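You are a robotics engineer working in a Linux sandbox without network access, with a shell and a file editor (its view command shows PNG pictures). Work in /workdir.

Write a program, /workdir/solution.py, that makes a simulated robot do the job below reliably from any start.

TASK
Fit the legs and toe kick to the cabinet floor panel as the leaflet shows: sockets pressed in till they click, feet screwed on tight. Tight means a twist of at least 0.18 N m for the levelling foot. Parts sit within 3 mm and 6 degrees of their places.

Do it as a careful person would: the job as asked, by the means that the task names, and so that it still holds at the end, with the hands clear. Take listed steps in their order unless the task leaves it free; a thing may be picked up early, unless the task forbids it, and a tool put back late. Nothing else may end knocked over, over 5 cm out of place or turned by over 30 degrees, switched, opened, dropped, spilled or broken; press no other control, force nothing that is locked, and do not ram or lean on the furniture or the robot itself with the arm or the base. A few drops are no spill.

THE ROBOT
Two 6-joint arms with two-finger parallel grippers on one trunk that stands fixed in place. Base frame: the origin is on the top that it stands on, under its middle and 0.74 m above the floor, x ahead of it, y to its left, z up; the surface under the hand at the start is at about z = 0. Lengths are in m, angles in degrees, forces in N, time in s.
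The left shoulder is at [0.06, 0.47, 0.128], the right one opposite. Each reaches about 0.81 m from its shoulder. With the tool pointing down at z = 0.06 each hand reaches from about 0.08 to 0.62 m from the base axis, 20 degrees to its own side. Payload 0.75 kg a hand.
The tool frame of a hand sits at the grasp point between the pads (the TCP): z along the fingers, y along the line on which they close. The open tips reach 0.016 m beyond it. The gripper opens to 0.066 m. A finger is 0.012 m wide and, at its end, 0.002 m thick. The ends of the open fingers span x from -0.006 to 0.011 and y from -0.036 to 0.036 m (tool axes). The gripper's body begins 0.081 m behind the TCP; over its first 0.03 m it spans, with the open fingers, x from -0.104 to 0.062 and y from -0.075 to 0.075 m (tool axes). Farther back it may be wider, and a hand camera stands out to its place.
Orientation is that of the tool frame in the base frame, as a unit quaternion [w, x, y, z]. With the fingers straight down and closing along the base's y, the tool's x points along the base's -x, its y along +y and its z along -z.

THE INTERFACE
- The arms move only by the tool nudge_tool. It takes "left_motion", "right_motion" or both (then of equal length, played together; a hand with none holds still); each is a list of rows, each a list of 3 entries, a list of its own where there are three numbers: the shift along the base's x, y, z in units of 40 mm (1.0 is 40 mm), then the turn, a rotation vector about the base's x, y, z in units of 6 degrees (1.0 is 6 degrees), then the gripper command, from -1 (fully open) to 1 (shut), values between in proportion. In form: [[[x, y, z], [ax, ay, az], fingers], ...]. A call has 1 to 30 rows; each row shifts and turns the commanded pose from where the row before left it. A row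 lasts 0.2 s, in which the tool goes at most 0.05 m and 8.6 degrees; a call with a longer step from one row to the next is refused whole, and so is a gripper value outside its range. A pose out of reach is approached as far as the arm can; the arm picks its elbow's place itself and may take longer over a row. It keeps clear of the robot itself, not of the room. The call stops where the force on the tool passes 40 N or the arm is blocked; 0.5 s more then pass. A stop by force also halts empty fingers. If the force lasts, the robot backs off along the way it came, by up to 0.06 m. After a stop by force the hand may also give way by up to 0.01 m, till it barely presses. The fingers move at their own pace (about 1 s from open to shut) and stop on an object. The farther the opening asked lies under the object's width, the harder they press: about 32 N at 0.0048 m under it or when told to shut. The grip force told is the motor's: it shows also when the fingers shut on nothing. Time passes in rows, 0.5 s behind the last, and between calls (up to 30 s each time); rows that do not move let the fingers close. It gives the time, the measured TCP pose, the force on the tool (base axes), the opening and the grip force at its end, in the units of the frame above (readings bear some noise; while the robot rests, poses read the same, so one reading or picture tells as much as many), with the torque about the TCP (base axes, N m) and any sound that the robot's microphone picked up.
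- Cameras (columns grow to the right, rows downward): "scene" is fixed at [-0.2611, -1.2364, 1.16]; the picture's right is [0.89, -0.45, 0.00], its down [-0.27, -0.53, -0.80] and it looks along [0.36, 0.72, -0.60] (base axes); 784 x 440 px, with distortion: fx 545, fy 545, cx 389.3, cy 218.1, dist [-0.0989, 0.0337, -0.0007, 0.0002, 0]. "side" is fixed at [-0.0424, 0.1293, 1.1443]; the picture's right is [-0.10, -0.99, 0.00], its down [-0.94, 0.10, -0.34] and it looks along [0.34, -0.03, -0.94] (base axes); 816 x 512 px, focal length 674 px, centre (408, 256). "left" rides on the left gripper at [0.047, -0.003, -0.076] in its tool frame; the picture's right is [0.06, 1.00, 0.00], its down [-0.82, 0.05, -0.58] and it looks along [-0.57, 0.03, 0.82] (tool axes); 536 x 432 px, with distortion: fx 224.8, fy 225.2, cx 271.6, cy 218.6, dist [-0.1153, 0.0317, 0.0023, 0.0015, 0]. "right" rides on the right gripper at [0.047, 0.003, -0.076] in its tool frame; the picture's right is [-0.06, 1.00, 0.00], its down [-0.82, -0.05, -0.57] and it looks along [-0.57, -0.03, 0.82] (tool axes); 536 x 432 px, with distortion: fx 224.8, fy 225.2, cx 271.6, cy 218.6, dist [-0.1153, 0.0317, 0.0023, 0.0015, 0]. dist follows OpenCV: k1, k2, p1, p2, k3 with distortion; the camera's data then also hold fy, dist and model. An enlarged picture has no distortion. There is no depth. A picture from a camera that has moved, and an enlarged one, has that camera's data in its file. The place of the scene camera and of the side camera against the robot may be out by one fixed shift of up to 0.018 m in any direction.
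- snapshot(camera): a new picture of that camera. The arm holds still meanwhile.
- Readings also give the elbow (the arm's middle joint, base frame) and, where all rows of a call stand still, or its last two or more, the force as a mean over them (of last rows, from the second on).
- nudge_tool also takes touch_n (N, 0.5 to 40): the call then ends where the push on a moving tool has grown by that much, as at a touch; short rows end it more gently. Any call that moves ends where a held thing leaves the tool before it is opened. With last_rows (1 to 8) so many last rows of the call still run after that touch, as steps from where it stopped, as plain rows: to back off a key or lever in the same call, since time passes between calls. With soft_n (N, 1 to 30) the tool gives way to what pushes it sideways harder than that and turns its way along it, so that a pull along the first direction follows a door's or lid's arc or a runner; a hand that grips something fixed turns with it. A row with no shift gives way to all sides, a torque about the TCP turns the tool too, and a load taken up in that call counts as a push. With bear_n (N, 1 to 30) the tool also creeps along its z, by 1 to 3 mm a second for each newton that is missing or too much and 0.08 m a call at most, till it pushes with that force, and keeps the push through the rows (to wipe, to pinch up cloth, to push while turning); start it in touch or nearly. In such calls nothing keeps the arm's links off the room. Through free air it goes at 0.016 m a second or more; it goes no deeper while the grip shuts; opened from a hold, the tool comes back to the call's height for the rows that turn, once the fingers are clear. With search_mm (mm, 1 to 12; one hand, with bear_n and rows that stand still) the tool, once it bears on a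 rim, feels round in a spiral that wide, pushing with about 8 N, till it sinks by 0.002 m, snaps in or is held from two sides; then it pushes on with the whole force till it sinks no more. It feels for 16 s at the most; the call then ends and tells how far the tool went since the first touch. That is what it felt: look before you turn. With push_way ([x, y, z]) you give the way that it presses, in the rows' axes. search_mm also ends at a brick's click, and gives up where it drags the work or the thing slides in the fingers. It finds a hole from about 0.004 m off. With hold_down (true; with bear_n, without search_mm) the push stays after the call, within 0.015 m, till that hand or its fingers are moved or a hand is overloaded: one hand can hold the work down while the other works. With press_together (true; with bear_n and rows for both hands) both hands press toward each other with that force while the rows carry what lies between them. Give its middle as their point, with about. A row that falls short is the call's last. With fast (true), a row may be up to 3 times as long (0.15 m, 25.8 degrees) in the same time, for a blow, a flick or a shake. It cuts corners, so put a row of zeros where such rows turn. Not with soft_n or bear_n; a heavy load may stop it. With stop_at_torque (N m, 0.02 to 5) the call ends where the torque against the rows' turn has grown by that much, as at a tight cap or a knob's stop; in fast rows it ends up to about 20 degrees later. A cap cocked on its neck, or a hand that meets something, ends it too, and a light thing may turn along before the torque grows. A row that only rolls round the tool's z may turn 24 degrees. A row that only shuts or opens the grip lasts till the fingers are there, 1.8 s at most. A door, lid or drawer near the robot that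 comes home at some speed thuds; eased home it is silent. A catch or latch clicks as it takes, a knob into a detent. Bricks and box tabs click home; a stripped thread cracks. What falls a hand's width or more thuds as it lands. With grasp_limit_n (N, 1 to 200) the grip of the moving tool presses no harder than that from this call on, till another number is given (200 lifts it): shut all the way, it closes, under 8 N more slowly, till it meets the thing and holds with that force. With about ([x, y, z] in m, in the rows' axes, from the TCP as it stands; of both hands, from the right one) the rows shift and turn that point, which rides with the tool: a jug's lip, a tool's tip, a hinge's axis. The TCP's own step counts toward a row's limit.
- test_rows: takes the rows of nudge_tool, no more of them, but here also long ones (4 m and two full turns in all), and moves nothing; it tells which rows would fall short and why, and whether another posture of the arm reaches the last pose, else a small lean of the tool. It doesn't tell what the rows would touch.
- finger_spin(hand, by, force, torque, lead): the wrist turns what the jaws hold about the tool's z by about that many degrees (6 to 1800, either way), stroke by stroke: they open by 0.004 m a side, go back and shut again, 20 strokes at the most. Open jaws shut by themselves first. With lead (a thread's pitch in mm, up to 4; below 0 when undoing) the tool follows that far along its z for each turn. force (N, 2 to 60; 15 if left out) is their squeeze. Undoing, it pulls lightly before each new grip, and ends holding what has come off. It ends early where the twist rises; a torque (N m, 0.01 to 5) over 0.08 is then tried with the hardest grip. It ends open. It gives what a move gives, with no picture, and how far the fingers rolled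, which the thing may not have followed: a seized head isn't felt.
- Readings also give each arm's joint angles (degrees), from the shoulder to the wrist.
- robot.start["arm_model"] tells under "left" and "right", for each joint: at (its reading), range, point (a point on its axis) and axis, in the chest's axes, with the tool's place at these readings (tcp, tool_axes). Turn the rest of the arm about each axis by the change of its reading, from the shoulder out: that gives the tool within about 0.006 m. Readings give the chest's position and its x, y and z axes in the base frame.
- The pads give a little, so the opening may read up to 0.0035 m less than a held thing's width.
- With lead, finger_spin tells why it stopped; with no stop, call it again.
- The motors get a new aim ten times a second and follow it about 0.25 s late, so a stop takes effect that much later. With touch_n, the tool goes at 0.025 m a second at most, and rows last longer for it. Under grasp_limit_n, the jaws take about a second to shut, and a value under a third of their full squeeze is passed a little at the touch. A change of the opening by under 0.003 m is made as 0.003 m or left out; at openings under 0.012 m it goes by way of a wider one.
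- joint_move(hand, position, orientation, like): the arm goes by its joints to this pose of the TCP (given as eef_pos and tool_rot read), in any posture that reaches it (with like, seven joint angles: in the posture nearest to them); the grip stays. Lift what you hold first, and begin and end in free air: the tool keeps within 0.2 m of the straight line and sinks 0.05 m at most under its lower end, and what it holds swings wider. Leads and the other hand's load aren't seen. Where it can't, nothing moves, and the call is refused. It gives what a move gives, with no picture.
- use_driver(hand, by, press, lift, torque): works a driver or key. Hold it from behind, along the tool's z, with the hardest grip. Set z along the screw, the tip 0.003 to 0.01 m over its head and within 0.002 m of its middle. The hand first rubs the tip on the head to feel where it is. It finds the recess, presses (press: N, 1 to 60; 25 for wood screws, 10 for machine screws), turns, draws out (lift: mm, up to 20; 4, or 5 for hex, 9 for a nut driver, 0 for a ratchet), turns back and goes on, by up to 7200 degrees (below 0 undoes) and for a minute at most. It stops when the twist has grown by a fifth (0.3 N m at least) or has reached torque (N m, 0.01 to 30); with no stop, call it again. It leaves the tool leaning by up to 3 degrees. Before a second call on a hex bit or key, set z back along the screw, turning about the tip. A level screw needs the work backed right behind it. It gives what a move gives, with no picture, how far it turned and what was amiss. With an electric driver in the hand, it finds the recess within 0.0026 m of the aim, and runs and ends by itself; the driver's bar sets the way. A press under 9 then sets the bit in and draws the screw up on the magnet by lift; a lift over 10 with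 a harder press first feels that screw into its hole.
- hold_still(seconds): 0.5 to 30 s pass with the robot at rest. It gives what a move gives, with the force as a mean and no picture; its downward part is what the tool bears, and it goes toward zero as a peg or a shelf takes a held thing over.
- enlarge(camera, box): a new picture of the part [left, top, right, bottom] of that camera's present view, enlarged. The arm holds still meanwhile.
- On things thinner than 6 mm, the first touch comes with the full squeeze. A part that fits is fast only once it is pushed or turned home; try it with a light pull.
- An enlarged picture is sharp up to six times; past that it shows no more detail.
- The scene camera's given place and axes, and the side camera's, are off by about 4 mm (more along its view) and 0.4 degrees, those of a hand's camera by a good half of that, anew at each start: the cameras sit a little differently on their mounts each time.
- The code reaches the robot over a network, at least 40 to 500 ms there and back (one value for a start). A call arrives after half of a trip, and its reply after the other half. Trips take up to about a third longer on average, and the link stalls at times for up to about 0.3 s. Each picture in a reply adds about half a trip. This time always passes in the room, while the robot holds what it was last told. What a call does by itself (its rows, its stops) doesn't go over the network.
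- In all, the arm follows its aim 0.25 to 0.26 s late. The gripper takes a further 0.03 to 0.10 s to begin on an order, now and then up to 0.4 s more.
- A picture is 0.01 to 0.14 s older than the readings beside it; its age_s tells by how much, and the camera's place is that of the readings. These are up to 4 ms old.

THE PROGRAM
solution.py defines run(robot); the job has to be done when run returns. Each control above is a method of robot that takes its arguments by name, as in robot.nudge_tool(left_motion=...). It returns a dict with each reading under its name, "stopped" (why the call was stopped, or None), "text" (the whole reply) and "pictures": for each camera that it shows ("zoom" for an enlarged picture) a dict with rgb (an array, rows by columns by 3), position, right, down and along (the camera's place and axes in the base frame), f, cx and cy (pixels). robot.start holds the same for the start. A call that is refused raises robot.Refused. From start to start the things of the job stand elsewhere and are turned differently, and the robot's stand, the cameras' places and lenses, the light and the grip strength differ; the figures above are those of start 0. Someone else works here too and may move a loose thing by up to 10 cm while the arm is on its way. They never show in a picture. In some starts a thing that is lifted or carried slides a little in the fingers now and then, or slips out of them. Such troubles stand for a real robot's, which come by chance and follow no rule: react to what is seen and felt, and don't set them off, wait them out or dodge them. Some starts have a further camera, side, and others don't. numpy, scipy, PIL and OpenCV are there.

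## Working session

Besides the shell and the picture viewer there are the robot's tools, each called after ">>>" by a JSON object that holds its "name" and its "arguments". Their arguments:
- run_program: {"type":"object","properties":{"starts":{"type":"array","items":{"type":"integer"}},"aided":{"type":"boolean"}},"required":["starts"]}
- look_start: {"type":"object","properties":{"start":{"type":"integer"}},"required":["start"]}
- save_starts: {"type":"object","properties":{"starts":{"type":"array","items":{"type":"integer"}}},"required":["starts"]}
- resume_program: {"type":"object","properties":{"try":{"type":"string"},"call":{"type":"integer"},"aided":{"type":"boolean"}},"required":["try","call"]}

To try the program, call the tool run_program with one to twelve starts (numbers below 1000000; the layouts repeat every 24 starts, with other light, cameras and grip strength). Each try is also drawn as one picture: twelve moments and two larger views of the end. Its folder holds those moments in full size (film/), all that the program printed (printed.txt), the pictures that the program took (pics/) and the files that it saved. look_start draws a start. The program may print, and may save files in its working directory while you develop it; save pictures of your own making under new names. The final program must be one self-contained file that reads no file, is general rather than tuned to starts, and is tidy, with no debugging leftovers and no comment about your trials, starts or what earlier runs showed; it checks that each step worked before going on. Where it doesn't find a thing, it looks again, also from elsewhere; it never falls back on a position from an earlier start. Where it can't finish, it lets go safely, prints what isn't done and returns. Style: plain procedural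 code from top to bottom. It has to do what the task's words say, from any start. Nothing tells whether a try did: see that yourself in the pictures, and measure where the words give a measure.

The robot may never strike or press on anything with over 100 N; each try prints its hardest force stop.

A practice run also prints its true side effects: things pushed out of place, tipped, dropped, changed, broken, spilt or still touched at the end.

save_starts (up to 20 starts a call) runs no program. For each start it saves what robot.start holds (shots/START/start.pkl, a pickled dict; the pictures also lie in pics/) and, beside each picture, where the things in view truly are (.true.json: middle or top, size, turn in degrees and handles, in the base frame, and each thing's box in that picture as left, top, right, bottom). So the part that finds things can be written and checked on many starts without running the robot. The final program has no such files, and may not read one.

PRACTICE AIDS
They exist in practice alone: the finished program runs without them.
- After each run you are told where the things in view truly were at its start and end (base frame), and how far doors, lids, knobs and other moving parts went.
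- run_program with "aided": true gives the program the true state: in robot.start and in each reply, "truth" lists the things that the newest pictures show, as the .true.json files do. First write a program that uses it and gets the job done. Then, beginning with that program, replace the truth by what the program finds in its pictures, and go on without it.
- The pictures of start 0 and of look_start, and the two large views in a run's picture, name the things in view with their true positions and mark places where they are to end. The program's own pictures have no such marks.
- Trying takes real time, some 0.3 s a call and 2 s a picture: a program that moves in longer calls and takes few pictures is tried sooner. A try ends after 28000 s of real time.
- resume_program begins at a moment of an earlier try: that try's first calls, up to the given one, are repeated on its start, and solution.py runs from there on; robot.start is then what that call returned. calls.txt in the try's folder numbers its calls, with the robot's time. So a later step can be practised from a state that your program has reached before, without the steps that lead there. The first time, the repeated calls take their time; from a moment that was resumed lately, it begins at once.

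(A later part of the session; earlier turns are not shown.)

>>> {"name": "run_program", "arguments": {"starts": [12,21], "aided": true}}

```text
start 12: the program ran to its end; ended at 280 s after 118 calls; force stops 0; side effects: none; picture: runs/011_start12/film.png
truly, at the start (base frame, m): cabinet floor panel middle [0.378, 0.046, 0.009], turned -89.0 degrees; square leg middle [0.119, -0.212, 0.044], turned -106.0 degrees; square leg middle [0.437, -0.233, 0.044], turned -72.0 degrees; square leg middle [0.18, -0.051, 0.044], turned 76.0 degrees; square leg middle [0.397, -0.179, 0.044], turned 0.0 degrees; toe kick clip middle [0.121, 0.148, 0.015], turned 148.0 degrees; toe kick clip middle [0.533, 0.318, 0.015], turned -27.0 degrees; toe kick board middle [0.38, 0.47, 0.056], turned 0.0 degrees; leg socket middle [0.054, 0.254, 0.018], turned -173.0 degrees; levelling foot middle [0.378, -0.378, 0.018], turned 25.0 degrees; leg socket middle [0.231, 0.279, 0.018], turned -86.0 degrees; levelling foot middle [0.204, -0.317, 0.018], turned -162.0 degrees; leg socket middle [0.373, 0.361, 0.018], turned 110.0 degrees; levelling foot middle [0.284, -0.195, 0.018], turned -101.0 degrees; leg socket middle [0.324, 0.577, 0.018], turned 115.0 degrees; levelling foot middle [0.579, -0.357, 0.018], turned -176.0 degrees
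truly, at the end (base frame, m): cabinet floor panel middle [0.378, 0.046, 0.009], turned -89.0 degrees; square leg middle [0.119, -0.212, 0.044], turned -106.0 degrees; square leg middle [0.437, -0.233, 0.044], turned -72.0 degrees; square leg middle [0.18, -0.051, 0.044], turned 76.0 degrees; square leg middle [0.397, -0.179, 0.044], turned 0.0 degrees; toe kick clip middle [0.121, 0.148, 0.015], turned 148.0 degrees; toe kick clip middle [0.533, 0.318, 0.015], turned -27.0 degrees; toe kick board middle [0.38, 0.47, 0.056], turned 0.0 degrees; leg socket middle [0.054, 0.254, 0.018], turned -173.0 degrees; levelling foot middle [0.378, -0.378, 0.018], turned 25.0 degrees; leg socket middle [0.231, 0.279, 0.018], turned -86.0 degrees; levelling foot middle [0.204, -0.317, 0.018], turned -162.0 degrees; leg socket middle [0.373, 0.361, 0.018], turned 110.0 degrees; levelling foot middle [0.284, -0.195, 0.018], turned -101.0 degrees; leg socket middle [0.324, 0.577, 0.018], turned 115.0 degrees; levelling foot middle [0.579, -0.357, 0.018], turned -176.0 degrees

start 21: the program ran to its end; ended at 300 s after 113 calls; force stops 0; side effects: none; picture: runs/011_start21/film.png
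truly, at the start (base frame, m): cabinet floor panel middle [0.319, -0.066, 0.009], turned 166.0 degrees; square leg middle [0.51, -0.32, 0.044], turned -12.0 degrees; square leg middle [0.29, -0.52, 0.044], turned -124.0 degrees; square leg middle [0.567, -0.36, 0.044], turned -127.0 degrees; square leg middle [0.232, -0.312, 0.044], turned 103.0 degrees; toe kick clip middle [0.15, 0.255, 0.015], turned -73.0 degrees; toe kick clip middle [0.609, 0.227, 0.015], turned -169.0 degrees; toe kick board middle [0.38, 0.37, 0.056], turned 0.0 degrees; leg socket middle [0.256, 0.189, 0.018], turned -91.0 degrees; levelling foot middle [0.487, -0.436, 0.018], turned -2.0 degrees; leg socket middle [0.23, 0.454, 0.018], turned 160.0 degrees; levelling foot middle [0.211, -0.556, 0.018], turned 72.0 degrees; leg socket middle [0.394, 0.206, 0.018], turned -89.0 degrees; levelling foot middle [0.021, -0.175, 0.018], turned -96.0 degrees; leg socket middle [0.06, 0.153, 0.018], turned -15.0 degrees; levelling foot middle [0.302, -0.363, 0.018], turned 103.0 degrees
truly, at the end (base frame, m): cabinet floor panel middle [0.319, -0.066, 0.009], turned 166.0 degrees; square leg middle [0.51, -0.32, 0.044], turned -12.0 degrees; square leg middle [0.29, -0.52, 0.044], turned -124.0 degrees; square leg middle [0.567, -0.36, 0.044], turned -127.0 degrees; square leg middle [0.232, -0.312, 0.044], turned 103.0 degrees; toe kick clip middle [0.15, 0.255, 0.015], turned -73.0 degrees; toe kick clip middle [0.609, 0.227, 0.015], turned -169.0 degrees; toe kick board middle [0.38, 0.37, 0.056], turned 0.0 degrees; leg socket middle [0.256, 0.189, 0.018], turned -91.0 degrees; levelling foot middle [0.487, -0.436, 0.018], turned -2.0 degrees; leg socket middle [0.23, 0.454, 0.018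], turned 160.0 degrees; levelling foot middle [0.211, -0.556, 0.018], turned 72.0 degrees; leg socket middle [0.394, 0.206, 0.018], turned -89.0 degrees; levelling foot middle [0.021, -0.175, 0.018], turned -96.0 degrees; leg socket middle [0.06, 0.153, 0.018], turned -15.0 degrees; levelling foot middle [0.302, -0.363, 0.018], turned 103.0 degrees
```

```bash
cd /workdir; cat runs/011*/log.txt
```

```text
[68 142] sightings 13 [0.12 0.14 0.12 0.25 0.27 0.15 0.12 0.13 0.13 0.12 0.1  0.14 0.07]
[68 142] panel panel [0.38 0.04 0.  ] [-2.71 -1.64  0.    0.    0.    0.54]
[68 142] leaflet leg [ 0.55 -0.07  0.  ] [152.   110.     0.     0.     0.    -0.75]
[68 142] socket socket [0.05 0.25 0.  ] [  -2.9    -2.06    0.74    0.02   -0.02 -179.85]
[68 142] socket socket [ 0.23  0.28 -0.  ] [-3.63 -1.91 -0.94  0.   -0.02 89.95]
[68 142] socket socket [ 0.37  0.36 -0.  ] [ -3.02  -1.44  -0.69   0.01   0.01 -89.69]
[68 142] socket socket [ 0.32  0.58 -0.  ] [ -2.95  -0.98  -0.11   0.01  -0.01 -89.95]
[68 142] clip clip [0.52 0.31 0.  ] [-2.67 -0.93  0.05  0.    0.01  0.13]
[68 142] clip clip [0.12 0.16 0.  ] [-3.44 -1.78  0.5  -0.01 -0.01 -0.76]
[68 142] leg leg [ 0.11 -0.21 -0.  ] [-4.1  -0.45 -0.21 -0.02 -0.03 95.65]
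[68 142] board board [0.38 0.48 0.01] [-3.33 -0.9  -0.19  0.01  0.02  0.23]
[68 142] foot foot [ 0.28 -0.19  0.  ] [ -4.29   0.26   1.73  -0.02  -0.02 100.31]
[68 142] foot foot [ 0.37 -0.38 -0.  ] [ -5.27  -1.23  -1.22   0.03  -0.   -24.75]
[68 142] foot foot [ 0.2  -0.32  0.  ] [ -4.5   -1.06   0.55  -0.01  -0.02 161.72]
[68 142] leg leg [ 0.18 -0.05  0.  ] [ -4.08  -0.98   0.04  -0.08  -0.02 -81.83]
[68 142] leg leg [ 0.4  -0.18 -0.  ] [-1.91 -1.48 -0.28 -0.06 -0.04 -0.28]
[68 142] leg leg [ 0.43 -0.24 -0.  ] [-3.41 -2.59 -0.84  0.03  0.04 91.91]
[68 142] checkpoint 
[67 156] sightings 12 [0.14 0.17 0.17 0.1  0.1  0.06 0.17 0.12 0.12 0.09 0.15 0.07]
[67 156] panel panel [ 0.33 -0.07  0.  ] [ 6.09 -2.12  0.    0.    0.   -0.43]
[67 156] leaflet panel [ 0.58 -0.06  0.  ] [ 263.      9.      0.     -0.     -0.   -165.25]
[67 156] socket socket [ 0.07  0.15 -0.  ] [ 9.    0.96 -0.62 -0.   -0.   -0.44]
[67 156] socket socket [0.26 0.19 0.  ] [ 8.   -1.63  0.84 -0.01  0.01 89.32]
[67 156] leg leg [ 0.29 -0.52  0.  ] [  1.77  -2.59   0.22  -0.01  -0.01 178.  ]
[67 156] clip clip [0.61 0.23 0.  ] [ 7.47 -5.85  0.1   0.05  0.02 -0.76]
[67 156] socket socket [0.4 0.2 0. ] [ 7.01 -3.05  0.8  -0.   -0.   89.57]
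[67 156] leg leg [ 0.57 -0.36 -0.  ] [   4.91   -4.88   -0.5     0.1     0.06 -179.14]
[67 156] foot foot [ 0.03 -0.17 -0.  ] [ 4.79  0.63 -0.12  0.   -0.02 96.01]
[67 156] socket socket [0.24 0.45 0.  ] [ 10.39  -3.17   2.83  -0.06  -0.01 179.04]
[67 156] leg leg [ 0.51 -0.32  0.  ] [ 4.36 -4.02  0.46 -0.05 -0.14 -3.14]
[67 156] foot foot [ 0.31 -0.37 -0.  ] [   4.18   -2.17   -0.08   -0.01   -0.01 -102.07]
[67 156] clip clip [0.15 0.25 0.  ] [ 9.24 -0.35  2.29 -0.02 -0.02 -0.52]
[67 156] foot foot [ 0.21 -0.56 -0.  ] [  2.47  -0.84  -0.5    0.02  -0.02 -71.77]
[67 156] foot foot [ 0.49 -0.44 -0.  ] [ 2.39 -4.12 -0.12 -0.01 -0.02  2.31]
[67 156] leg leg [ 0.24 -0.31 -0.  ] [  4.56  -1.93  -0.65  -0.02   0.02 -91.58]
[67 156] board board [0.39 0.38 0.01] [ 8.06 -3.43  0.16  0.11 -0.   -0.5 ]
[67 156] checkpoint 
```

```bash
cd /workdir && ls -la . src dev runs && wc -l src/*.py && cat src/00_head.py src/10_geometry.py src/20_shapes.py src/30_parts.py src/40_fit.py
```

```text
.:
total 1072
drwxr-xr-x  9 agent agent   4096 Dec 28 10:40 .
drwxr-xr-x 22 root  root    4096 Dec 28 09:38 ..
-rw-r--r--  1 agent agent 804904 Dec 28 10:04 an1.pkl
-rw-r--r--  1 agent agent   2861 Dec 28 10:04 an1.py
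-rw-r--r--  1 agent agent   1913 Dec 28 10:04 an2.py
-rw-r--r--  1 agent agent    480 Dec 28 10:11 an3.py
-rw-r--r--  1 agent agent    969 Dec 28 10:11 an4.py
-rw-r--r--  1 agent agent   1098 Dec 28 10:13 an5.py
-rw-r--r--  1 agent agent    180 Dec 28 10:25 build.py
drwxr-xr-x  2 agent agent   4096 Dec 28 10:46 dev
-rw-r--r--  1 agent agent   3994 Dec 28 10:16 dims.py
-rw-r--r--  1 agent agent   1246 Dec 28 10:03 kin0.py
-rw-r--r--  1 agent agent   1262 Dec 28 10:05 kin1.py
-rw-r--r--  1 agent agent    660 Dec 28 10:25 lib.py
-rw-r--r--  1 agent agent    817 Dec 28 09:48 mont.py
-rw-r--r--  1 agent agent    511 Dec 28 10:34 off.py
drwxr-xr-x  2 agent agent   4096 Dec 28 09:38 pics
-rw-r--r--  1 agent agent    596 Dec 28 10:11 plot.py
drwxr-xr-x 21 agent agent   4096 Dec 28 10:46 runs
drwxr-xr-x 46 agent agent   4096 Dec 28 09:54 shots
-rw-r--r--  1 agent agent  46164 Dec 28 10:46 solution.py
drwxr-xr-x  2 agent agent   4096 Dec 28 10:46 src
-rw-r--r--  1 agent agent   1393 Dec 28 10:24 st1.py
drwxr-xr-x  3 agent agent   4096 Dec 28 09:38 start0
-rw-r--r--  1 agent agent   1060 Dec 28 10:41 t1.py
-rw-r--r--  1 agent agent    965 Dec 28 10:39 t2.py
-rw-r--r--  1 agent agent 124276 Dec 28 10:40 t3.pkl
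-rw-r--r--  1 agent agent   1191 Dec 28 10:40 t3.py
-rw-r--r--  1 agent agent   2048 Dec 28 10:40 t4.py
-rw-r--r--  1 agent agent    231 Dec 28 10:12 truth.py
drwxr-xr-x  2 agent agent   4096 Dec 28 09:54 v

dev:
total 20
drwxr-xr-x 2 agent agent 4096 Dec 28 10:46 .
drwxr-xr-x 9 agent agent 4096 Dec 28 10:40 ..
-rw-r--r-- 1 agent agent 1686 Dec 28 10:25 collect.py
-rw-r--r-- 1 agent agent 1534 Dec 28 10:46 e1.py
-rw-r--r-- 1 agent agent 2178 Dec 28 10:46 h.py

runs:
total 84
drwxr-xr-x 21 agent agent 4096 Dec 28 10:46 .
drwxr-xr-x  9 agent agent 4096 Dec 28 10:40 ..
drwxr-xr-x  4 agent agent 4096 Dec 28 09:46 003_start12
drwxr-xr-x  4 agent agent 4096 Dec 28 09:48 004_start12
drwxr-xr-x  4 agent agent 4096 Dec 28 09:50 005_start15
drwxr-xr-x  4 agent agent 4096 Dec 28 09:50 005_start4
drwxr-xr-x  4 agent agent 4096 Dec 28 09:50 005_start7
drwxr-xr-x  4 agent agent 4096 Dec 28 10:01 007_start12
drwxr-xr-x  4 agent agent 4096 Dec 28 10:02 007_start17
drwxr-xr-x  4 agent agent 4096 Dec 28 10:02 007_start20
drwxr-xr-x  4 agent agent 4096 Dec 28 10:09 008_start17
drwxr-xr-x  4 agent agent 4096 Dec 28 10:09 008_start20
drwxr-xr-x  4 agent agent 4096 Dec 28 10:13 009_start12
drwxr-xr-x  4 agent agent 4096 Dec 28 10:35 010_start12
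drwxr-xr-x  4 agent agent 4096 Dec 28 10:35 010_start14
drwxr-xr-x  4 agent agent 4096 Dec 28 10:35 010_start2
drwxr-xr-x  4 agent agent 4096 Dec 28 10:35 010_start21
drwxr-xr-x  4 agent agent 4096 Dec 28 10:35 010_start4
drwxr-xr-x  4 agent agent 4096 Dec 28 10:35 010_start9
drwxr-xr-x  4 agent agent 4096 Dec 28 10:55 011_start12
drwxr-xr-x  4 agent agent 4096 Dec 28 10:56 011_start21

src:
total 72
drwxr-xr-x 2 agent agent 4096 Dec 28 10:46 .
drwxr-xr-x 9 agent agent 4096 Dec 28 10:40 ..
-rw-r--r-- 1 agent agent  374 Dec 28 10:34 00_head.py
-rw-r--r-- 1 agent agent 1572 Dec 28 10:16 10_geometry.py
-rw-r--r-- 1 agent agent 2366 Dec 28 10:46 20_shapes.py
-rw-r--r-- 1 agent agent 2111 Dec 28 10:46 30_parts.py
-rw-r--r-- 1 agent agent 6411 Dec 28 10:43 40_fit.py
-rw-r--r-- 1 agent agent 8385 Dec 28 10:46 50_arm.py
-rw-r--r-- 1 agent agent 5218 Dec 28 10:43 60_search.py
-rw-r--r-- 1 agent agent 3329 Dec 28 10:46 62_find.py
-rw-r--r-- 1 agent agent 2828 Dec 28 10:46 65_calib.py
-rw-r--r-- 1 agent agent 6278 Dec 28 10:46 70_plan.py
-rw-r--r-- 1 agent agent 3576 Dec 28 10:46 75_survey.py
   13 src/00_head.py
   58 src/10_geometry.py
   54 src/20_shapes.py
   37 src/30_parts.py
  119 src/40_fit.py
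  194 src/50_arm.py
   99 src/60_search.py
   70 src/62_find.py
   53 src/65_calib.py
  114 src/70_plan.py
   77 src/75_survey.py
  888 total
"""Fits sockets, legs, clips, toe kick and feet to a cabinet floor panel, guided by the hand cameras."""

import cv2
import numpy as np
from numpy.linalg import inv, norm
from scipy.optimize import least_squares
from scipy.spatial import ConvexHull
from scipy.spatial.transform import Rotation

MM = 0.001
DEG = np.pi / 180
UP = np.array([0.0, 0.0, 1.0])
FAINT_EDGE = 0.008


# ---------------------------------------------------------------- poses (4 x 4 matrices, metres)

def rotation(vector):
    return cv2.Rodrigues(np.asarray(vector, float))[0]


def pose(position=(0, 0, 0), yaw=0.0, matrix=None):
    result = np.eye(4)
    result[:3, :3] = rotation([0, 0, yaw]) if matrix is None else matrix
    result[:3, 3] = position
    return result


def apply(frame, points):
    return np.asarray(points, float) @ frame[:3, :3].T + frame[:3, 3]


def difference(to, start):
    """Shift and rotation vector, in base axes, that lead from one pose to another."""
    turn = Rotation.from_matrix(to[:3, :3] @ start[:3, :3].T).as_rotvec()
    return np.r_[to[:3, 3] - start[:3, 3], turn]


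def displaced(frame, step):
    return pose(frame[:3, 3] + step[:3], matrix=rotation(step[3:]) @ frame[:3, :3])


def raised(frame, height):
    return pose([0, 0, height]) @ frame


def turned(frame, vector, about):
    """The pose rotated by a rotation vector about a point of the base frame."""
    matrix = rotation(vector)
    return pose(about - matrix @ about, matrix=matrix) @ frame


def yaw_of(frame):
    return np.arctan2(frame[1, 0] - frame[0, 1], frame[0, 0] + frame[1, 1])


def tilt_of(frame):
    return np.arccos(min(1.0, abs(frame[2, 2])))


def levelled(frame, height=None):
    x, y, z = frame[:3, 3]
    return pose([x, y, z if height is None else height], yaw_of(frame))


def wrapped(angle, period=2 * np.pi):
    return (angle + period / 2) % period - period / 2


def spacing(one, other):
    return norm(one[:2, 3] - other[:2, 3])


# ---------------------------------------------------------------- shapes (given in millimetres)

def rectangle(width, depth, z, chamfer=0.0, centre=(0, 0)):
    x, y, c = width / 2, depth / 2, chamfer
    corners = [(x, -y), (x, y), (-x, y), (-x, -y)]
    if chamfer:
        corners = [(x, c - y), (x, y - c), (x - c, y), (c - x, y),
                   (-x, y - c), (-x, c - y), (c - x, -y), (x - c, -y)]
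    return np.c_[np.add(corners, centre), np.full(len(corners), z)] * MM


def circle(diameter, z, centre=(0, 0), sides=32):
    angles = np.arange(sides) * 2 * np.pi / sides
    return np.c_[diameter / 2 * np.c_[np.cos(angles), np.sin(angles)] + centre, np.full(sides, z)] * MM


def solid(*outlines):
    """The convex body round these outlines: its corners, faces and edges.

    An edge is (start, end, normals of its two faces, whether it shows between two visible faces).
    """
    hull = ConvexHull(np.concatenate(outlines))
    edges = []
    for i, neighbours in enumerate(hull.neighbors):
        for k, j in enumerate(neighbours):
            one, other = hull.equations[i, :3], hull.equations[j, :3]
            if i < j and one @ other < 0.9999:
                edges.append((*hull.points[np.delete(hull.simplices[i], k)], one, other, one @ other < 0.6))
    return {"corners": hull.points, "faces": np.unique(hull.equations.round(6), axis=0), "edges": edges}


def block(width, depth, bottom, top, chamfer=0.0, centre=(0, 0)):
    return solid(*(rectangle(width, depth, z, chamfer, centre) for z in (bottom, top)))


def cylinder(diameter, bottom, top, centre=(0, 0), sides=32):
    return solid(*(circle(diameter, z, centre, sides) for z in (bottom, top)))


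def opening(outline):
    """The edges of an opening in a face that looks up."""
    return [(a, b, UP, UP, True) for a, b in zip(outline, np.roll(outline, -1, axis=0))]


def shape(solids, openings=(), step=2.0):
    """Solids and sample points along their edges, about one step apart."""
    samples = []
    for a, b, one, other, sharp in [edge for body in solids for edge in body["edges"]] + list(openings):
        count = max(1, round(norm(b - a) / (step * MM)))
        for share in (np.arange(count) + 0.5) / count:
            samples.append(np.r_[a + share * (b - a), (b - a) / norm(b - a), one, other, sharp])
    return {"solids": solids, "samples": np.array(samples)}


# ---------------------------------------------------------------- the things of the job

PANEL_TOP = 18 * MM
SITES = [(-125, 12), (125, 12), (-125, -98), (125, -98)]
HOLES = [(x + dx, y + dy) for x, y in SITES for dx in (-16, 16) for dy in (-16, 16)]
EYES = [(-125, -19.3), (125, -19.3)]

SHAPES = {
    "panel": shape([block(340, 280, 0, 18)],
                   [edge for hole in HOLES for edge in opening(circle(8.3, 18, hole, 12))], step=5),
    "socket": shape([block(56, 56, 9.5, 14.5, 6), cylinder(52, 14.5, 35)], opening(rectangle(34, 34, 35))),
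    "leg": shape([block(30, 30, 0, 68, 2.9), cylinder(25.4, 68, 88)]),
    "clip": shape([block(40, 40, 0, 14), block(14, 25, 0, 6.6, centre=(0, 32.5)),
                   solid(circle(7.8, 6.6, (0, 38), 12), circle(7.8, 24, (0, 38), 12), circle(3, 30, (0, 38), 12))],
                  opening(rectangle(31, 31, 14))),
    "foot": shape([cylinder(52.5, 25, 35.5), cylinder(35, 0, 25)]),
    "board": shape([block(340, 16, 0, 92)] + [cylinder(17.8, 38, 53, eye, 16) for eye in EYES]
                   + [block(40, 1.5, 35, 54.5, centre=(x, -8.75)) for x, _ in EYES],
                   [edge for eye in EYES for edge in opening(circle(9.5, 53, eye, 12))], step=3),
    "leaflet": shape([solid(rectangle(160, 430, 0, centre=(80, 0)), rectangle(10, 430, 270, centre=(150, 0)))], step=20),
    "pole": shape([cylinder(120, 0, 45, sides=12), cylinder(76, 45, 600, sides=12)], step=20),
    "pedestal": shape([cylinder(210, 0, 25, sides=12), cylinder(140, 25, 90, sides=12),
                       cylinder(100, 90, 300, sides=12)], step=20),
}
PARTS = {"socket": 4, "leg": 4, "clip": 2, "board": 1, "foot": 4}
HAND_BODY = [block(54, 152, -104, -73), block(56, 50, -138, -86, centre=(-85, 0)),
             block(26, 26, -100, -72, centre=(52, 0)), block(68, 68, -200, -104)]


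def fingers(gap):
    """The two fingers in the tool's frame."""
    inner = gap / MM / 2
    return [solid(rectangle(13, 2, 16, centre=(0, side * (inner + 1))),
                  *(rectangle(60, 28, z, centre=(0, side * (inner + 20))) for z in (-52, -80))) for side in (-1, 1)]



# ---------------------------------------------------------------- fitting shapes to pictures

def make_view(picture):
    """An undistorted picture with its lens and its gradients."""
    tone = cv2.GaussianBlur(np.sqrt(picture["rgb"].astype(np.float32) / 255), (0, 0), 0.8)
    slopes = [cv2.Sobel(tone, cv2.CV_32F, *axis, scale=1 / 8) for axis in ((1, 0), (0, 1))]
    return {"rgb": picture["rgb"], "slopes": slopes, "f": picture["f"], "centre": np.array([picture["cx"], picture["cy"]])}


def project(view, points):
    """Pixels and depths of points of the base frame."""
    local = (points - view["camera"][:3, 3]) @ view["camera"][:3, :3]
    depth = np.maximum(local[..., 2], 1e-3)
    return local[..., :2] / depth[..., None] * view["f"] + view["centre"], depth


def on_plane(view, pixels, z):
    """The points at height z that these pixels show."""
    pixels = np.atleast_2d(pixels)
    rays = np.c_[(pixels - view["centre"]) / view["f"], np.ones(len(pixels))] @ view["camera"][:3, :3].T
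    eye = view["camera"][:3, 3]
    return eye + rays * ((z - eye[2]) / np.minimum(rays[:, 2], -1e-3))[:, None]


def inside_picture(view, pixels, border=2):
    height, width = view["rgb"].shape[:2]
    return np.all((pixels >= border) & (pixels <= [width - 1 - border, height - 1 - border]), axis=-1)


def hidden(points, eye, solids, frame, margin):
    """Which points the solids, placed at frame and grown by margin, hide from the eye."""
    points, eye = apply(inv(frame), points), apply(inv(frame), eye)
    result = np.zeros(len(points), bool)
    for body in solids:
        normals = body["faces"][:, :3]
        rate = (points - eye) @ normals.T
        share = (margin - body["faces"][:, 3] - normals @ eye) / np.where(rate == 0, 1e-12, rate)
        enter = np.where(rate < 0, share, 0).max(axis=1)
        result |= enter < np.minimum(np.where(rate >= 0, share, 1).min(axis=1), 1)
    return result


def visible_edges(view, model, frame, blockers=()):
    """The model's edge samples that the view shows: points and directions in the model's frame."""
    samples, eye = model["samples"], view["camera"][:3, 3]
    towards = apply(inv(frame), eye) - samples[:, :3]
    one, other = (np.sum(samples[:, k:k + 3] * towards, axis=1) > 0 for k in (6, 9))
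    samples = samples[(one != other) | (one & (samples[:, 12] > 0))]
    samples = samples[inside_picture(view, project(view, apply(frame, samples[:, :3]))[0])]
    for solids, place, margin in [(model["solids"], frame, -0.2 * MM), *view["blockers"], *blockers]:
        samples = samples[~hidden(apply(frame, samples[:, :3]), eye, solids, place, margin)]
    return samples[:, :6]


def on_outline(view, model, frame, samples):
    """Those samples behind which nothing more of the model lies, unless they are too few."""
    eye = view["camera"][:3, 3]
    beyond = eye + 3 * (apply(frame, samples[:, :3]) - eye)
    outer = ~hidden(beyond, eye, model["solids"], frame, -0.3 * MM)
    return samples[outer] if outer.sum() > 20 else samples


def edge_offsets(view, samples, frame, reach):
    """For each sample, the likeliest edge across it within reach (m).

    Gives the offsets (pixels), their trust (0 to 1) and how they change with the pose.
    """
    points = apply(frame, samples[:, :3])
    pixels, depth = project(view, points)
    along = project(view, points + samples[:, 3:] @ frame[:3, :3].T * 1e-4)[0] - pixels
    normals = along[:, ::-1] * [1, -1] / np.maximum(norm(along, axis=1), 1e-9)[:, None]
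    width = np.clip(reach * view["f"] / depth, 1.5, 40)[:, None]
    steps = np.arange(-np.ceil(width.max()) - 1, np.ceil(width.max()) + 1.1, 0.5)
    grid = (pixels[:, None] + steps[None, :, None] * normals[:, None]).astype(np.float32)
    gx, gy = (cv2.remap(slope, grid, None, cv2.INTER_LINEAR) for slope in view["slopes"])
    nx, ny = normals[:, 0, None, None], normals[:, 1, None, None]
    across, beside = norm(gx * nx + gy * ny, axis=2), norm(gx * ny - gy * nx, axis=2)
    middle = across[:, 1:-1]
    peak = (middle > across[:, :-2]) & (middle >= across[:, 2:]) & (np.abs(steps[1:-1]) <= width)
    strength = np.maximum(middle - 1.5 * beside[:, 1:-1], 0) ** 2
    trust = peak * strength / (strength + (FAINT_EDGE * max(1, reach / (1.5 * MM))) ** 2)
    best = np.argmax(trust * (1 - 0.6 * (steps[1:-1] / width) ** 2).clip(0), axis=1)
    rows = np.arange(len(samples))
    before, at, after = (across[rows, best + k] for k in range(3))
    offsets = steps[best + 1] + 0.25 * (before - after) / np.minimum(before - 2 * at + after, -1e-9)
    slant = np.sum(normals * (pixels - view["centre"]), axis=1) / view["f"]
    pull = np.c_[normals, -slant] @ view["camera"][:3, :3].T * (view["f"] / depth)[:, None]
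    trust = trust[rows, best]
    return np.where(trust > 0, offsets, 0), trust, np.c_[pull, np.cross(points - frame[:3, 3], pull)], width[:, 0]


def fit(views, model, guess, spread, reach, blockers=()):
    """Refine a pose by the edges in the views.

    spread: how far the guess may be out in x, y, z (m) and about them (rad); reach: how far to
    look for edges at first (m). Gives the pose, the share of its edges that were found and the
    pose's covariance.
    """
    frame, prior = guess, np.diag(1 / np.square(spread))
    share, information = 0.0, prior
    for round_, span in enumerate(np.geomspace(reach, 0.4 * MM, 9)):
        if round_ % 3 == 0:
            shown = [(view, visible_edges(view, model, frame, blockers)) for view in views]
            shown = [(view, on_outline(view, model, frame, samples) if span > 3.5 * MM else samples)
                     for view, samples in shown if len(samples) > 8]
        if not shown:
            return guess, 0.0, inv(prior)
        offsets, trust, slopes, width = (np.concatenate(column) for column in zip(
            *[edge_offsets(view, samples, frame, span) for view, samples in shown]))
        step, noise = np.zeros(6), np.maximum(width / 2.5, 0.5)
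        for _ in range(4):
            weights = trust / (1 + ((offsets - slopes @ step) / noise) ** 2) ** 2 / (3 * noise) ** 2
            information = prior + slopes.T @ (slopes * weights[:, None])
            step = np.linalg.solve(information, slopes.T @ (weights * offsets) + prior @ difference(guess, frame))
        frame = displaced(frame, step)
        share = np.mean(trust * (np.abs(offsets - slopes @ step) < 0.7 * width))
    return frame, share, inv(information)
```

```bash
cd /workdir && cat src/50_arm.py src/60_search.py src/62_find.py
```

```text
# ---------------------------------------------------------------- the arms

UPPER_ARM = np.array([0.05955, 0.0, 0.3])
FOREARM = 0.3
WRIST_TO_TOOL = 0.1998
LONGEST_REACH = 0.596
JOINT_RANGES = np.array([[-168, 168], [-97, 64], [25, 172], [-100, 100], [12, 119], [-167, 167]]) * DEG
JOINT_PLAY = np.array([0.3, 0.55, 0.38, 0.09, 0.07, 0.2]) * DEG
WIDEST_GAP = 66 * MM


def pitch(angle):
    return pose(matrix=rotation([0, angle, 0]))


def forward(arm, joints):
    """The tool's pose at these six joint angles."""
    spin = -arm["side"]
    elbow = pose(arm["shoulder"], spin * joints[0]) @ pitch(joints[1]) @ pose(UPPER_ARM) @ pitch(joints[2])
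    wrist = elbow @ pose(FOREARM * UP, spin * joints[3]) @ pitch(joints[4])
    return wrist @ pose(WRIST_TO_TOOL * UP, spin * joints[5])


def wrist_of(tool):
    return tool[:3, 3] - WRIST_TO_TOOL * tool[:3, 2]


def wrist_angles(arm, joints, orientation):
    """The last three joint angles that, after the first three of these, give the tool this orientation."""
    spin = -arm["side"]
    rest = rotation([0, -joints[1] - joints[2], 0]) @ rotation([0, 0, -spin * joints[0]]) @ orientation
    return [spin * np.arctan2(rest[1, 2], rest[0, 2]), np.arccos(np.clip(rest[2, 2], -1, 1)),
            spin * np.arctan2(rest[2, 1], -rest[2, 0])]


def inverse(arm, tool):
    """The joint angles for this pose of the tool, elbow up; the arm stretches towards a pose out of reach."""
    x, y, z = wrist_of(tool) - arm["shoulder"]
    upper, kink = norm(UPPER_ARM), np.arctan2(UPPER_ARM[0], UPPER_ARM[2])
    bend = np.arccos(np.clip((x * x + y * y + z * z - upper ** 2 - FOREARM ** 2) / (2 * upper * FOREARM), -1, 1))
    lean = np.arctan2(np.hypot(x, y), z) - np.arctan2(FOREARM * np.sin(bend), upper + FOREARM * np.cos(bend))
    joints = [-arm["side"] * np.arctan2(y, x), lean - kink, bend + kink]
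    return np.r_[joints, wrist_angles(arm, joints, tool[:3, :3])]


def in_reach(arm, tool):
    joints = inverse(arm, tool)
    return (norm(wrist_of(tool) - arm["shoulder"]) <= LONGEST_REACH
            and np.all((joints > JOINT_RANGES[:, 0]) & (joints < JOINT_RANGES[:, 1])))


def tool_down(position, yaw):
    """Fingers straight down, with the camera looking along the heading yaw."""
    return pose(position, yaw) @ pitch(np.pi)


def camera_pose(picture):
    axes = np.c_[picture["right"], picture["down"], picture["along"]]
    return pose(picture["position"], matrix=Rotation.from_matrix(axes).as_matrix())


def tool_reading(reply, name):
    turn = Rotation.from_quat(np.roll(reply[name + "_tool_rot"], -1))
    return pose(reply[name + "_eef_pos"], matrix=turn.as_matrix())


def make_arm(start, name, side):
    """An arm's state. The true joint angles are the readings plus the offsets, found by calibration."""
    lens = start["pictures"][name]
    mount = inv(tool_reading(start, name)) @ camera_pose(lens)
    shoulder = np.array([0.06, 0.47 * side, 0.128])
    arm = {"name": name, "side": side, "given_shoulder": shoulder, "shoulder": shoulder, "given_mount": mount,
           "mount": mount, "offsets": np.zeros(6), "play": np.zeros(6), "opening": WIDEST_GAP, "load": None,
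           "lens": lens}
    note_readings(arm, start)
    return arm


def note_pose(arm, tool_as_read):
    arm["readings"] = inverse(arm | {"shoulder": arm["given_shoulder"]}, tool_as_read)


def note_readings(arm, reply):
    note_pose(arm, tool_reading(reply, arm["name"]))
    arm["gap"] = reply[arm["name"] + "_finger_gap"]


def joints_of(arm):
    return arm["readings"] + arm["offsets"]


def tool_of(arm):
    return forward(arm, joints_of(arm))


def row(arm, step=np.zeros(6)):
    fingers = 1 - 2 * arm["opening"] / WIDEST_GAP
    return [(step[:3] / (40 * MM)).tolist(), (step[3:] / (6 * DEG)).tolist(), float(fingers)]


def nudge(robot, arm, rows, **options):
    reply = robot.nudge_tool(**{arm["name"] + "_motion": rows}, **options)
    note_readings(arm, reply)
    return reply


def rows_along(arm, path, pace=1.0):
    """Rows that lead through these joint angles. Each joint is led ahead by its play, so that it follows at once."""
    rows, joints = [], joints_of(arm)
    command = forward(arm, arm["readings"] + arm["play"])
    for goal in path:
        whole = difference(forward(arm, goal), forward(arm, joints))
        count = int(max(norm(whole[:3]) / (36 * MM), np.abs(goal - joints).max() / (7 * DEG)) / pace) + 1
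        moving = np.abs(goal - joints) > np.maximum(JOINT_PLAY / 8, 0.02 * DEG)
        arm["play"] = np.where(moving, np.sign(goal - joints) * JOINT_PLAY, arm["play"])
        for between in np.linspace(joints, goal, count + 1)[1:]:
            following = forward(arm, between - arm["offsets"] + arm["play"])
            step = difference(following, command)
            parts = int(max(norm(step[:3]) / (49 * MM), norm(step[3:]) / (8.5 * DEG))) + 1
            rows += [row(arm, step / parts)] * parts
            command = following
        joints = goal
    return rows


def move(robot, arm, path, pace=1.0, rest=1, **options):
    """Lead the arm through a list of joint angles. Gives the last reply, which tells whether it was stopped."""
    small = np.abs(path[-1] - joints_of(arm)) < 1.5 * DEG
    rows = rows_along(arm, path, pace) + [row(arm)] * rest
    for first in range(0, len(rows), 30):
        reply = nudge(robot, arm, rows[first:first + 30], **options)
        if reply["stopped"]:
            return reply
    arm["play"] = np.clip(arm["play"] + small * (path[-1] - joints_of(arm)), -JOINT_PLAY, JOINT_PLAY)
    return reply


def line(arm, start, goal):
    """Joint angles along the straight line from one pose of the tool to another."""
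    step = difference(goal, start)
    count = int(max(norm(step[:3]) / (18 * MM), norm(step[3:]) / (6 * DEG))) + 1
    return [inverse(arm, displaced(start, step * share)) for share in np.linspace(0, 1, count + 1)[1:]]


def settle(robot, arm, goal, point, tolerance):
    """Bring the tool to the goal so that a point that rides with it is within the tolerance, seen from above.

    The last millimetres are made by swinging the hand about the wrist, whose joints have the least play.
    """
    for _ in range(8):
        tool, spot = tool_of(arm), apply(goal, point)
        miss, turn = spot - apply(tool, point), difference(goal, tool)[3:]
        level = abs(miss[2]) < 2 * MM
        if level and norm(miss[:2]) < tolerance and norm(turn[:2]) < 1.2 * DEG and abs(turn[2]) < 0.4 * DEG:
            return True
        planned, actual = wrist_of(goal) - spot, wrist_of(tool) - spot
        swing = np.cross(planned, actual) / norm(planned) / norm(actual)
        joints = inverse(arm, goal)
        if level and norm(swing) < 0.9 * DEG:
            joints = np.r_[joints_of(arm)[:3], wrist_angles(arm, joints_of(arm), rotation(swing) @ goal[:3, :3])]
        if move(robot, arm, [joints])["stopped"]:
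            break
    return False


def set_fingers(robot, arm, opening):
    arm["opening"] = opening
    return nudge(robot, arm, [row(arm)])


def look(robot, arm, around=None):
    """A view from the arm's camera: all of it, or enlarged round some points of the base frame."""
    lens = arm["lens"]
    size = np.array(lens["rgb"].shape[1::-1])
    low, high = np.zeros(2), size
    if around is not None:
        local = apply(inv(tool_of(arm) @ arm["mount"]), around)
        flat = np.clip(local[:, :2] / np.maximum(local[:, 2:], 0.01), -1.5, 1.5)
        pixels = flat * (1 + lens["dist"][0] * np.minimum(np.sum(flat ** 2, axis=1), 1))[:, None] * lens["f"]
        half = size * np.clip(np.max(np.ptp(pixels, axis=0) / size) / 2 + 0.04, 0.1, 0.5)
        middle = np.clip((pixels.min(axis=0) + pixels.max(axis=0)) / 2 + [lens["cx"], lens["cy"]], half, size - half)
        low, high = middle - half, middle + half
    picture = robot.enlarge(camera=arm["name"], box=[int(edge) for edge in (*low, *high)])["pictures"]["zoom"]
    note_pose(arm, camera_pose(picture) @ inv(arm["given_mount"]))
    return aligned(make_view(picture) | {"arm": arm, "readings": arm["readings"], "fingers": fingers(arm["gap"])})


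def aligned(view):
    """The view with its camera and the fingers in it placed by the arm's present calibration."""
    arm = view["arm"]
    tool = forward(arm, view["readings"] + arm["offsets"])
    return view | {"camera": tool @ arm["mount"], "blockers": [(view["fingers"], tool, 2 * MM)]}


# ---------------------------------------------------------------- searching the table

CELL = 3 * MM
GRID = np.stack(np.meshgrid(np.arange(-0.06, 0.76, CELL), np.arange(-0.75, 0.81, CELL), indexing="ij"), axis=-1)
WHITE, PLAIN, DARK, ORANGE, EDGE = range(5)


def along(outline, count):
    """So many points on each side of an outline."""
    shares = (np.arange(count) + 0.5) / count
    return np.concatenate([outline + share * (np.roll(outline, -1, axis=0) - outline) for share in shares])


def lined_up(start, end, count):
    return np.linspace(start, end, count) * MM


# For each kind: the range of turns to try, and probes as (points at one height, look, whether it is to show there).
ROUND_PROBES = [(circle(width, 32, sides=12), DARK, width < 52) for width in (30, 46, 62, 84)]
PROBES = {
    "panel": (180 * DEG, [(along(rectangle(310, 250, 18), 5), WHITE, True),
                          (along(rectangle(370, 310, 18), 5), WHITE, False)]),
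    "leaflet": (15 * DEG, [(along(rectangle(80, 405, 10, centre=(52, 0)), 7), PLAIN, True),
                           (along(rectangle(104, 435, 10, centre=(50, 0)), 7), PLAIN, False)]),
    "socket": (0, ROUND_PROBES),
    "foot": (0, ROUND_PROBES),
    "leg": (0, [(circle(14, z, sides=4), PLAIN, True) for z in (10, 50, 80)]
            + [(circle(width, z, sides=8), PLAIN, False) for width, z in ((50, 32), (38, 80))]),
    "clip": (360 * DEG, [(along(rectangle(35, 35, 10), 2), ORANGE, True), (rectangle(12, 12, 10), ORANGE, False),
                         (lined_up((0, 26, 10), (0, 40, 10), 3), ORANGE, True)]),
    "board": (180 * DEG, [(lined_up((-165, y, 92), (165, y, 92), 16), EDGE, y != 0) for y in (-8, 0, 0, 8)]
              + [(lined_up((-x, 0, 92), (x, 0, 92), 2), EDGE, x == 170) for x in (160, 170)]),
}


def looks_of(view):
    """Masks of the pixels that are white, colourless, dark, orange or on an edge, and of those beside the fingers.

    Colours are judged against the wood of the table.
    """
    tone = np.log(cv2.GaussianBlur(view["rgb"].astype(np.float32), (0, 0), 0.7) + 6)
    warmth, redness, light = tone[..., 0] - tone[..., 2], tone[..., 0] - tone[..., 1], tone[..., 1]
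    height, width = light.shape
    pixels = np.stack(np.meshgrid(np.arange(1.5, width, 4), np.arange(1.5, height, 4)), axis=-1)
    free = ~hidden(on_plane(view, pixels.reshape(-1, 2), 0), view["camera"][:3, 3], *view["blockers"][0])
    free = cv2.resize(free.reshape(pixels.shape[:2]).astype(np.float32), (width, height)) > 0.9
    lit = free & (light >= np.percentile(light[free], 25))
    wood = lit & (warmth > np.percentile(warmth[lit], 90) - 0.2)
    plain = warmth < np.median(warmth[wood]) - 0.22
    white = plain & (tone[..., 2] > np.median(tone[..., 2][wood]) + 0.15)
    dark = (light < np.median(light[wood]) - 0.6) & (warmth < np.median(warmth[wood]))
    orange = (redness > np.median(redness[wood]) + 0.28) & ~plain
    slope = sum(np.sum(slope ** 2, axis=2) for slope in view["slopes"])
    edge = slope / (slope + (2 * FAINT_EDGE) ** 2)
    return (np.dstack([white, plain, dark, orange, edge, free]) * free[..., None]).astype(np.float32)


def evidence(views, z):
    """For each cell of the grid at height z, the share of the views that show each look there. Steep views count most."""
    points = np.dstack([GRID, np.full(GRID.shape[:2], z)])
    total = np.zeros((*GRID.shape[:2], 6), np.float32)
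    for view in views:
        if "looks" not in view:
            view["looks"] = looks_of(view)
        rays = points - view["camera"][:3, 3]
        weight = (rays[..., 2] ** 2 / np.sum(rays ** 2, axis=2)) ** 2
        pixels = project(view, points)[0].astype(np.float32)
        total += cv2.remap(view["looks"], pixels, None, cv2.INTER_LINEAR) * weight[..., None]
    return total[..., :5] / (total[..., 5:] + 0.02)


def candidates(views, kind, count, maps, base=0.0, allowed=True):
    """The likeliest poses of a thing that stands at height base, with their scores. maps keeps the evidence."""
    turns, probes = PROBES[kind]
    reach = max(norm(points[:, :2], axis=1).max() for points, _, _ in probes)
    border, layers = int(reach / CELL) + 1, []
    for points, look_, wanted in probes:
        z = round(base + points[0, 2], 3)
        if z not in maps:
            maps[z] = evidence(views, z)
        layer = np.pad(maps[z][..., look_], border)
        layers.append((layer if wanted else 1 - layer) / len(points) / len(probes))
    rows, columns = GRID.shape[:2]
    best, best_yaw = np.zeros((2, rows, columns))
    for yaw in np.linspace(-turns / 2, turns / 2, int(turns * reach / CELL) + 1):
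        score = np.zeros((rows, columns), np.float32)
        for (points, _, _), layer in zip(probes, layers):
            for i, j in np.round(apply(pose(yaw=yaw), points)[:, :2] / CELL).astype(int) + border:
                score += layer[i:i + rows, j:j + columns]
        best_yaw[score > best] = yaw
        best = np.maximum(best, score * allowed)
    found = []
    for _ in range(count):
        cell = np.unravel_index(best.argmax(), best.shape)
        found.append((pose([*GRID[cell], base], best_yaw[cell]), best[cell]))
        best[norm(GRID - GRID[cell], axis=2) < 35 * MM] = 0
    return found


STANDING = [6 * MM, 6 * MM, 2 * MM, 0.3 * DEG, 0.3 * DEG, 12 * DEG]
OTHER_TURNS = {"socket": (0, 30, 60), "leg": (0, 30, 60), "board": (0, 180)}
USUAL_SHARE = {"socket": 0.7, "foot": 0.85, "leg": 0.62, "clip": 0.62, "board": 0.72}
RACK_HEIGHT = 10 * MM


def corners_of(kind, frame):
    return apply(frame, np.concatenate([body["corners"] for body in SHAPES[kind]["solids"]]))


def best_views(views, kind, frame):
    """The few views that show most of a thing, from near and from above."""
    def merit(view):
        eye = view["camera"][:3, 3]
        shown = inside_picture(view, project(view, corners)[0]) & ~hidden(corners, eye, *view["blockers"][0])
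        return shown.mean() ** 3 * (eye[2] - frame[2, 3]) / norm(eye - frame[:3, 3]) ** 2

    corners = corners_of(kind, frame)
    merits = np.array([merit(view) for view in views])
    return [views[i] for i in np.argsort(-merits)[:3] if merits[i] > 0.4 * merits.max()]


def examine(views, kind, guess):
    """Fit a standing part near the guess. Gives its pose and how well it fits, 1 being as well as usual."""
    views = best_views(views, kind, guess)
    fits = [fit(views, SHAPES[kind], guess @ pose(yaw=turn * DEG), STANDING, 7 * MM)
            for turn in OTHER_TURNS.get(kind, (0,))]
    frame, share, _ = max(fits, key=lambda result: result[1])
    return frame, share / USUAL_SHARE[kind]


def of_kind(world, kind):
    return [thing for thing in world["things"] if thing["kind"] == kind]


def distance_to(points, things):
    """For each point about how far it is from the nearest of these things; below zero inside one."""
    nearest = np.full(len(points), np.inf)
    for thing in things:
        local = apply(inv(thing["pose"]), points)
        for body in SHAPES[thing["kind"]]["solids"]:
            nearest = np.minimum(nearest, (local @ body["faces"][:, :3].T + body["faces"][:, 3]).max(axis=1))
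    return nearest


def find_parts(world, views):
    """Add those missing parts that the views show to the world."""
    cells = np.c_[GRID.reshape(-1, 2), np.full(GRID[..., 0].size, 9 * MM)]
    to_panel = distance_to(cells, [world["panel"]]).reshape(GRID.shape[:2])
    vacant = distance_to(cells + 15 * MM * UP, world["things"]).reshape(GRID.shape[:2]) > 5 * MM
    maps, found = {}, []
    for kind, total in PARTS.items():
        if len(of_kind(world, kind)) == total:
            continue
        grounds = [(0.0, to_panel > 0), (PANEL_TOP, to_panel < 0)] + [(RACK_HEIGHT, to_panel > 0)] * (kind == "board")
        for base, ground in grounds:
            for guess, score in candidates(views, kind, 2 * total + 1, maps, base, vacant & ground):
                if score > LEAST_SCORE[kind]:
                    found.append((*examine(views, kind, guess), kind))
    for frame, quality, kind in sorted(found, key=lambda result: -result[1]):
        others = [thing for thing in world["things"] if thing is not world["panel"]]
        apart = distance_to(corners_of(kind, frame), others).min() > -3 * MM
        apart &= all(spacing(frame, thing["pose"]) > 25 * MM for thing in others)
        if quality > 0.65 and apart and len(of_kind(world, kind)) < PARTS[kind]:
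            world["things"].append({"kind": kind, "pose": frame, "site": None})


LEAST_SCORE = {"socket": 0.76, "foot": 0.76, "leg": 0.74, "clip": 0.78, "board": 0.68}
```

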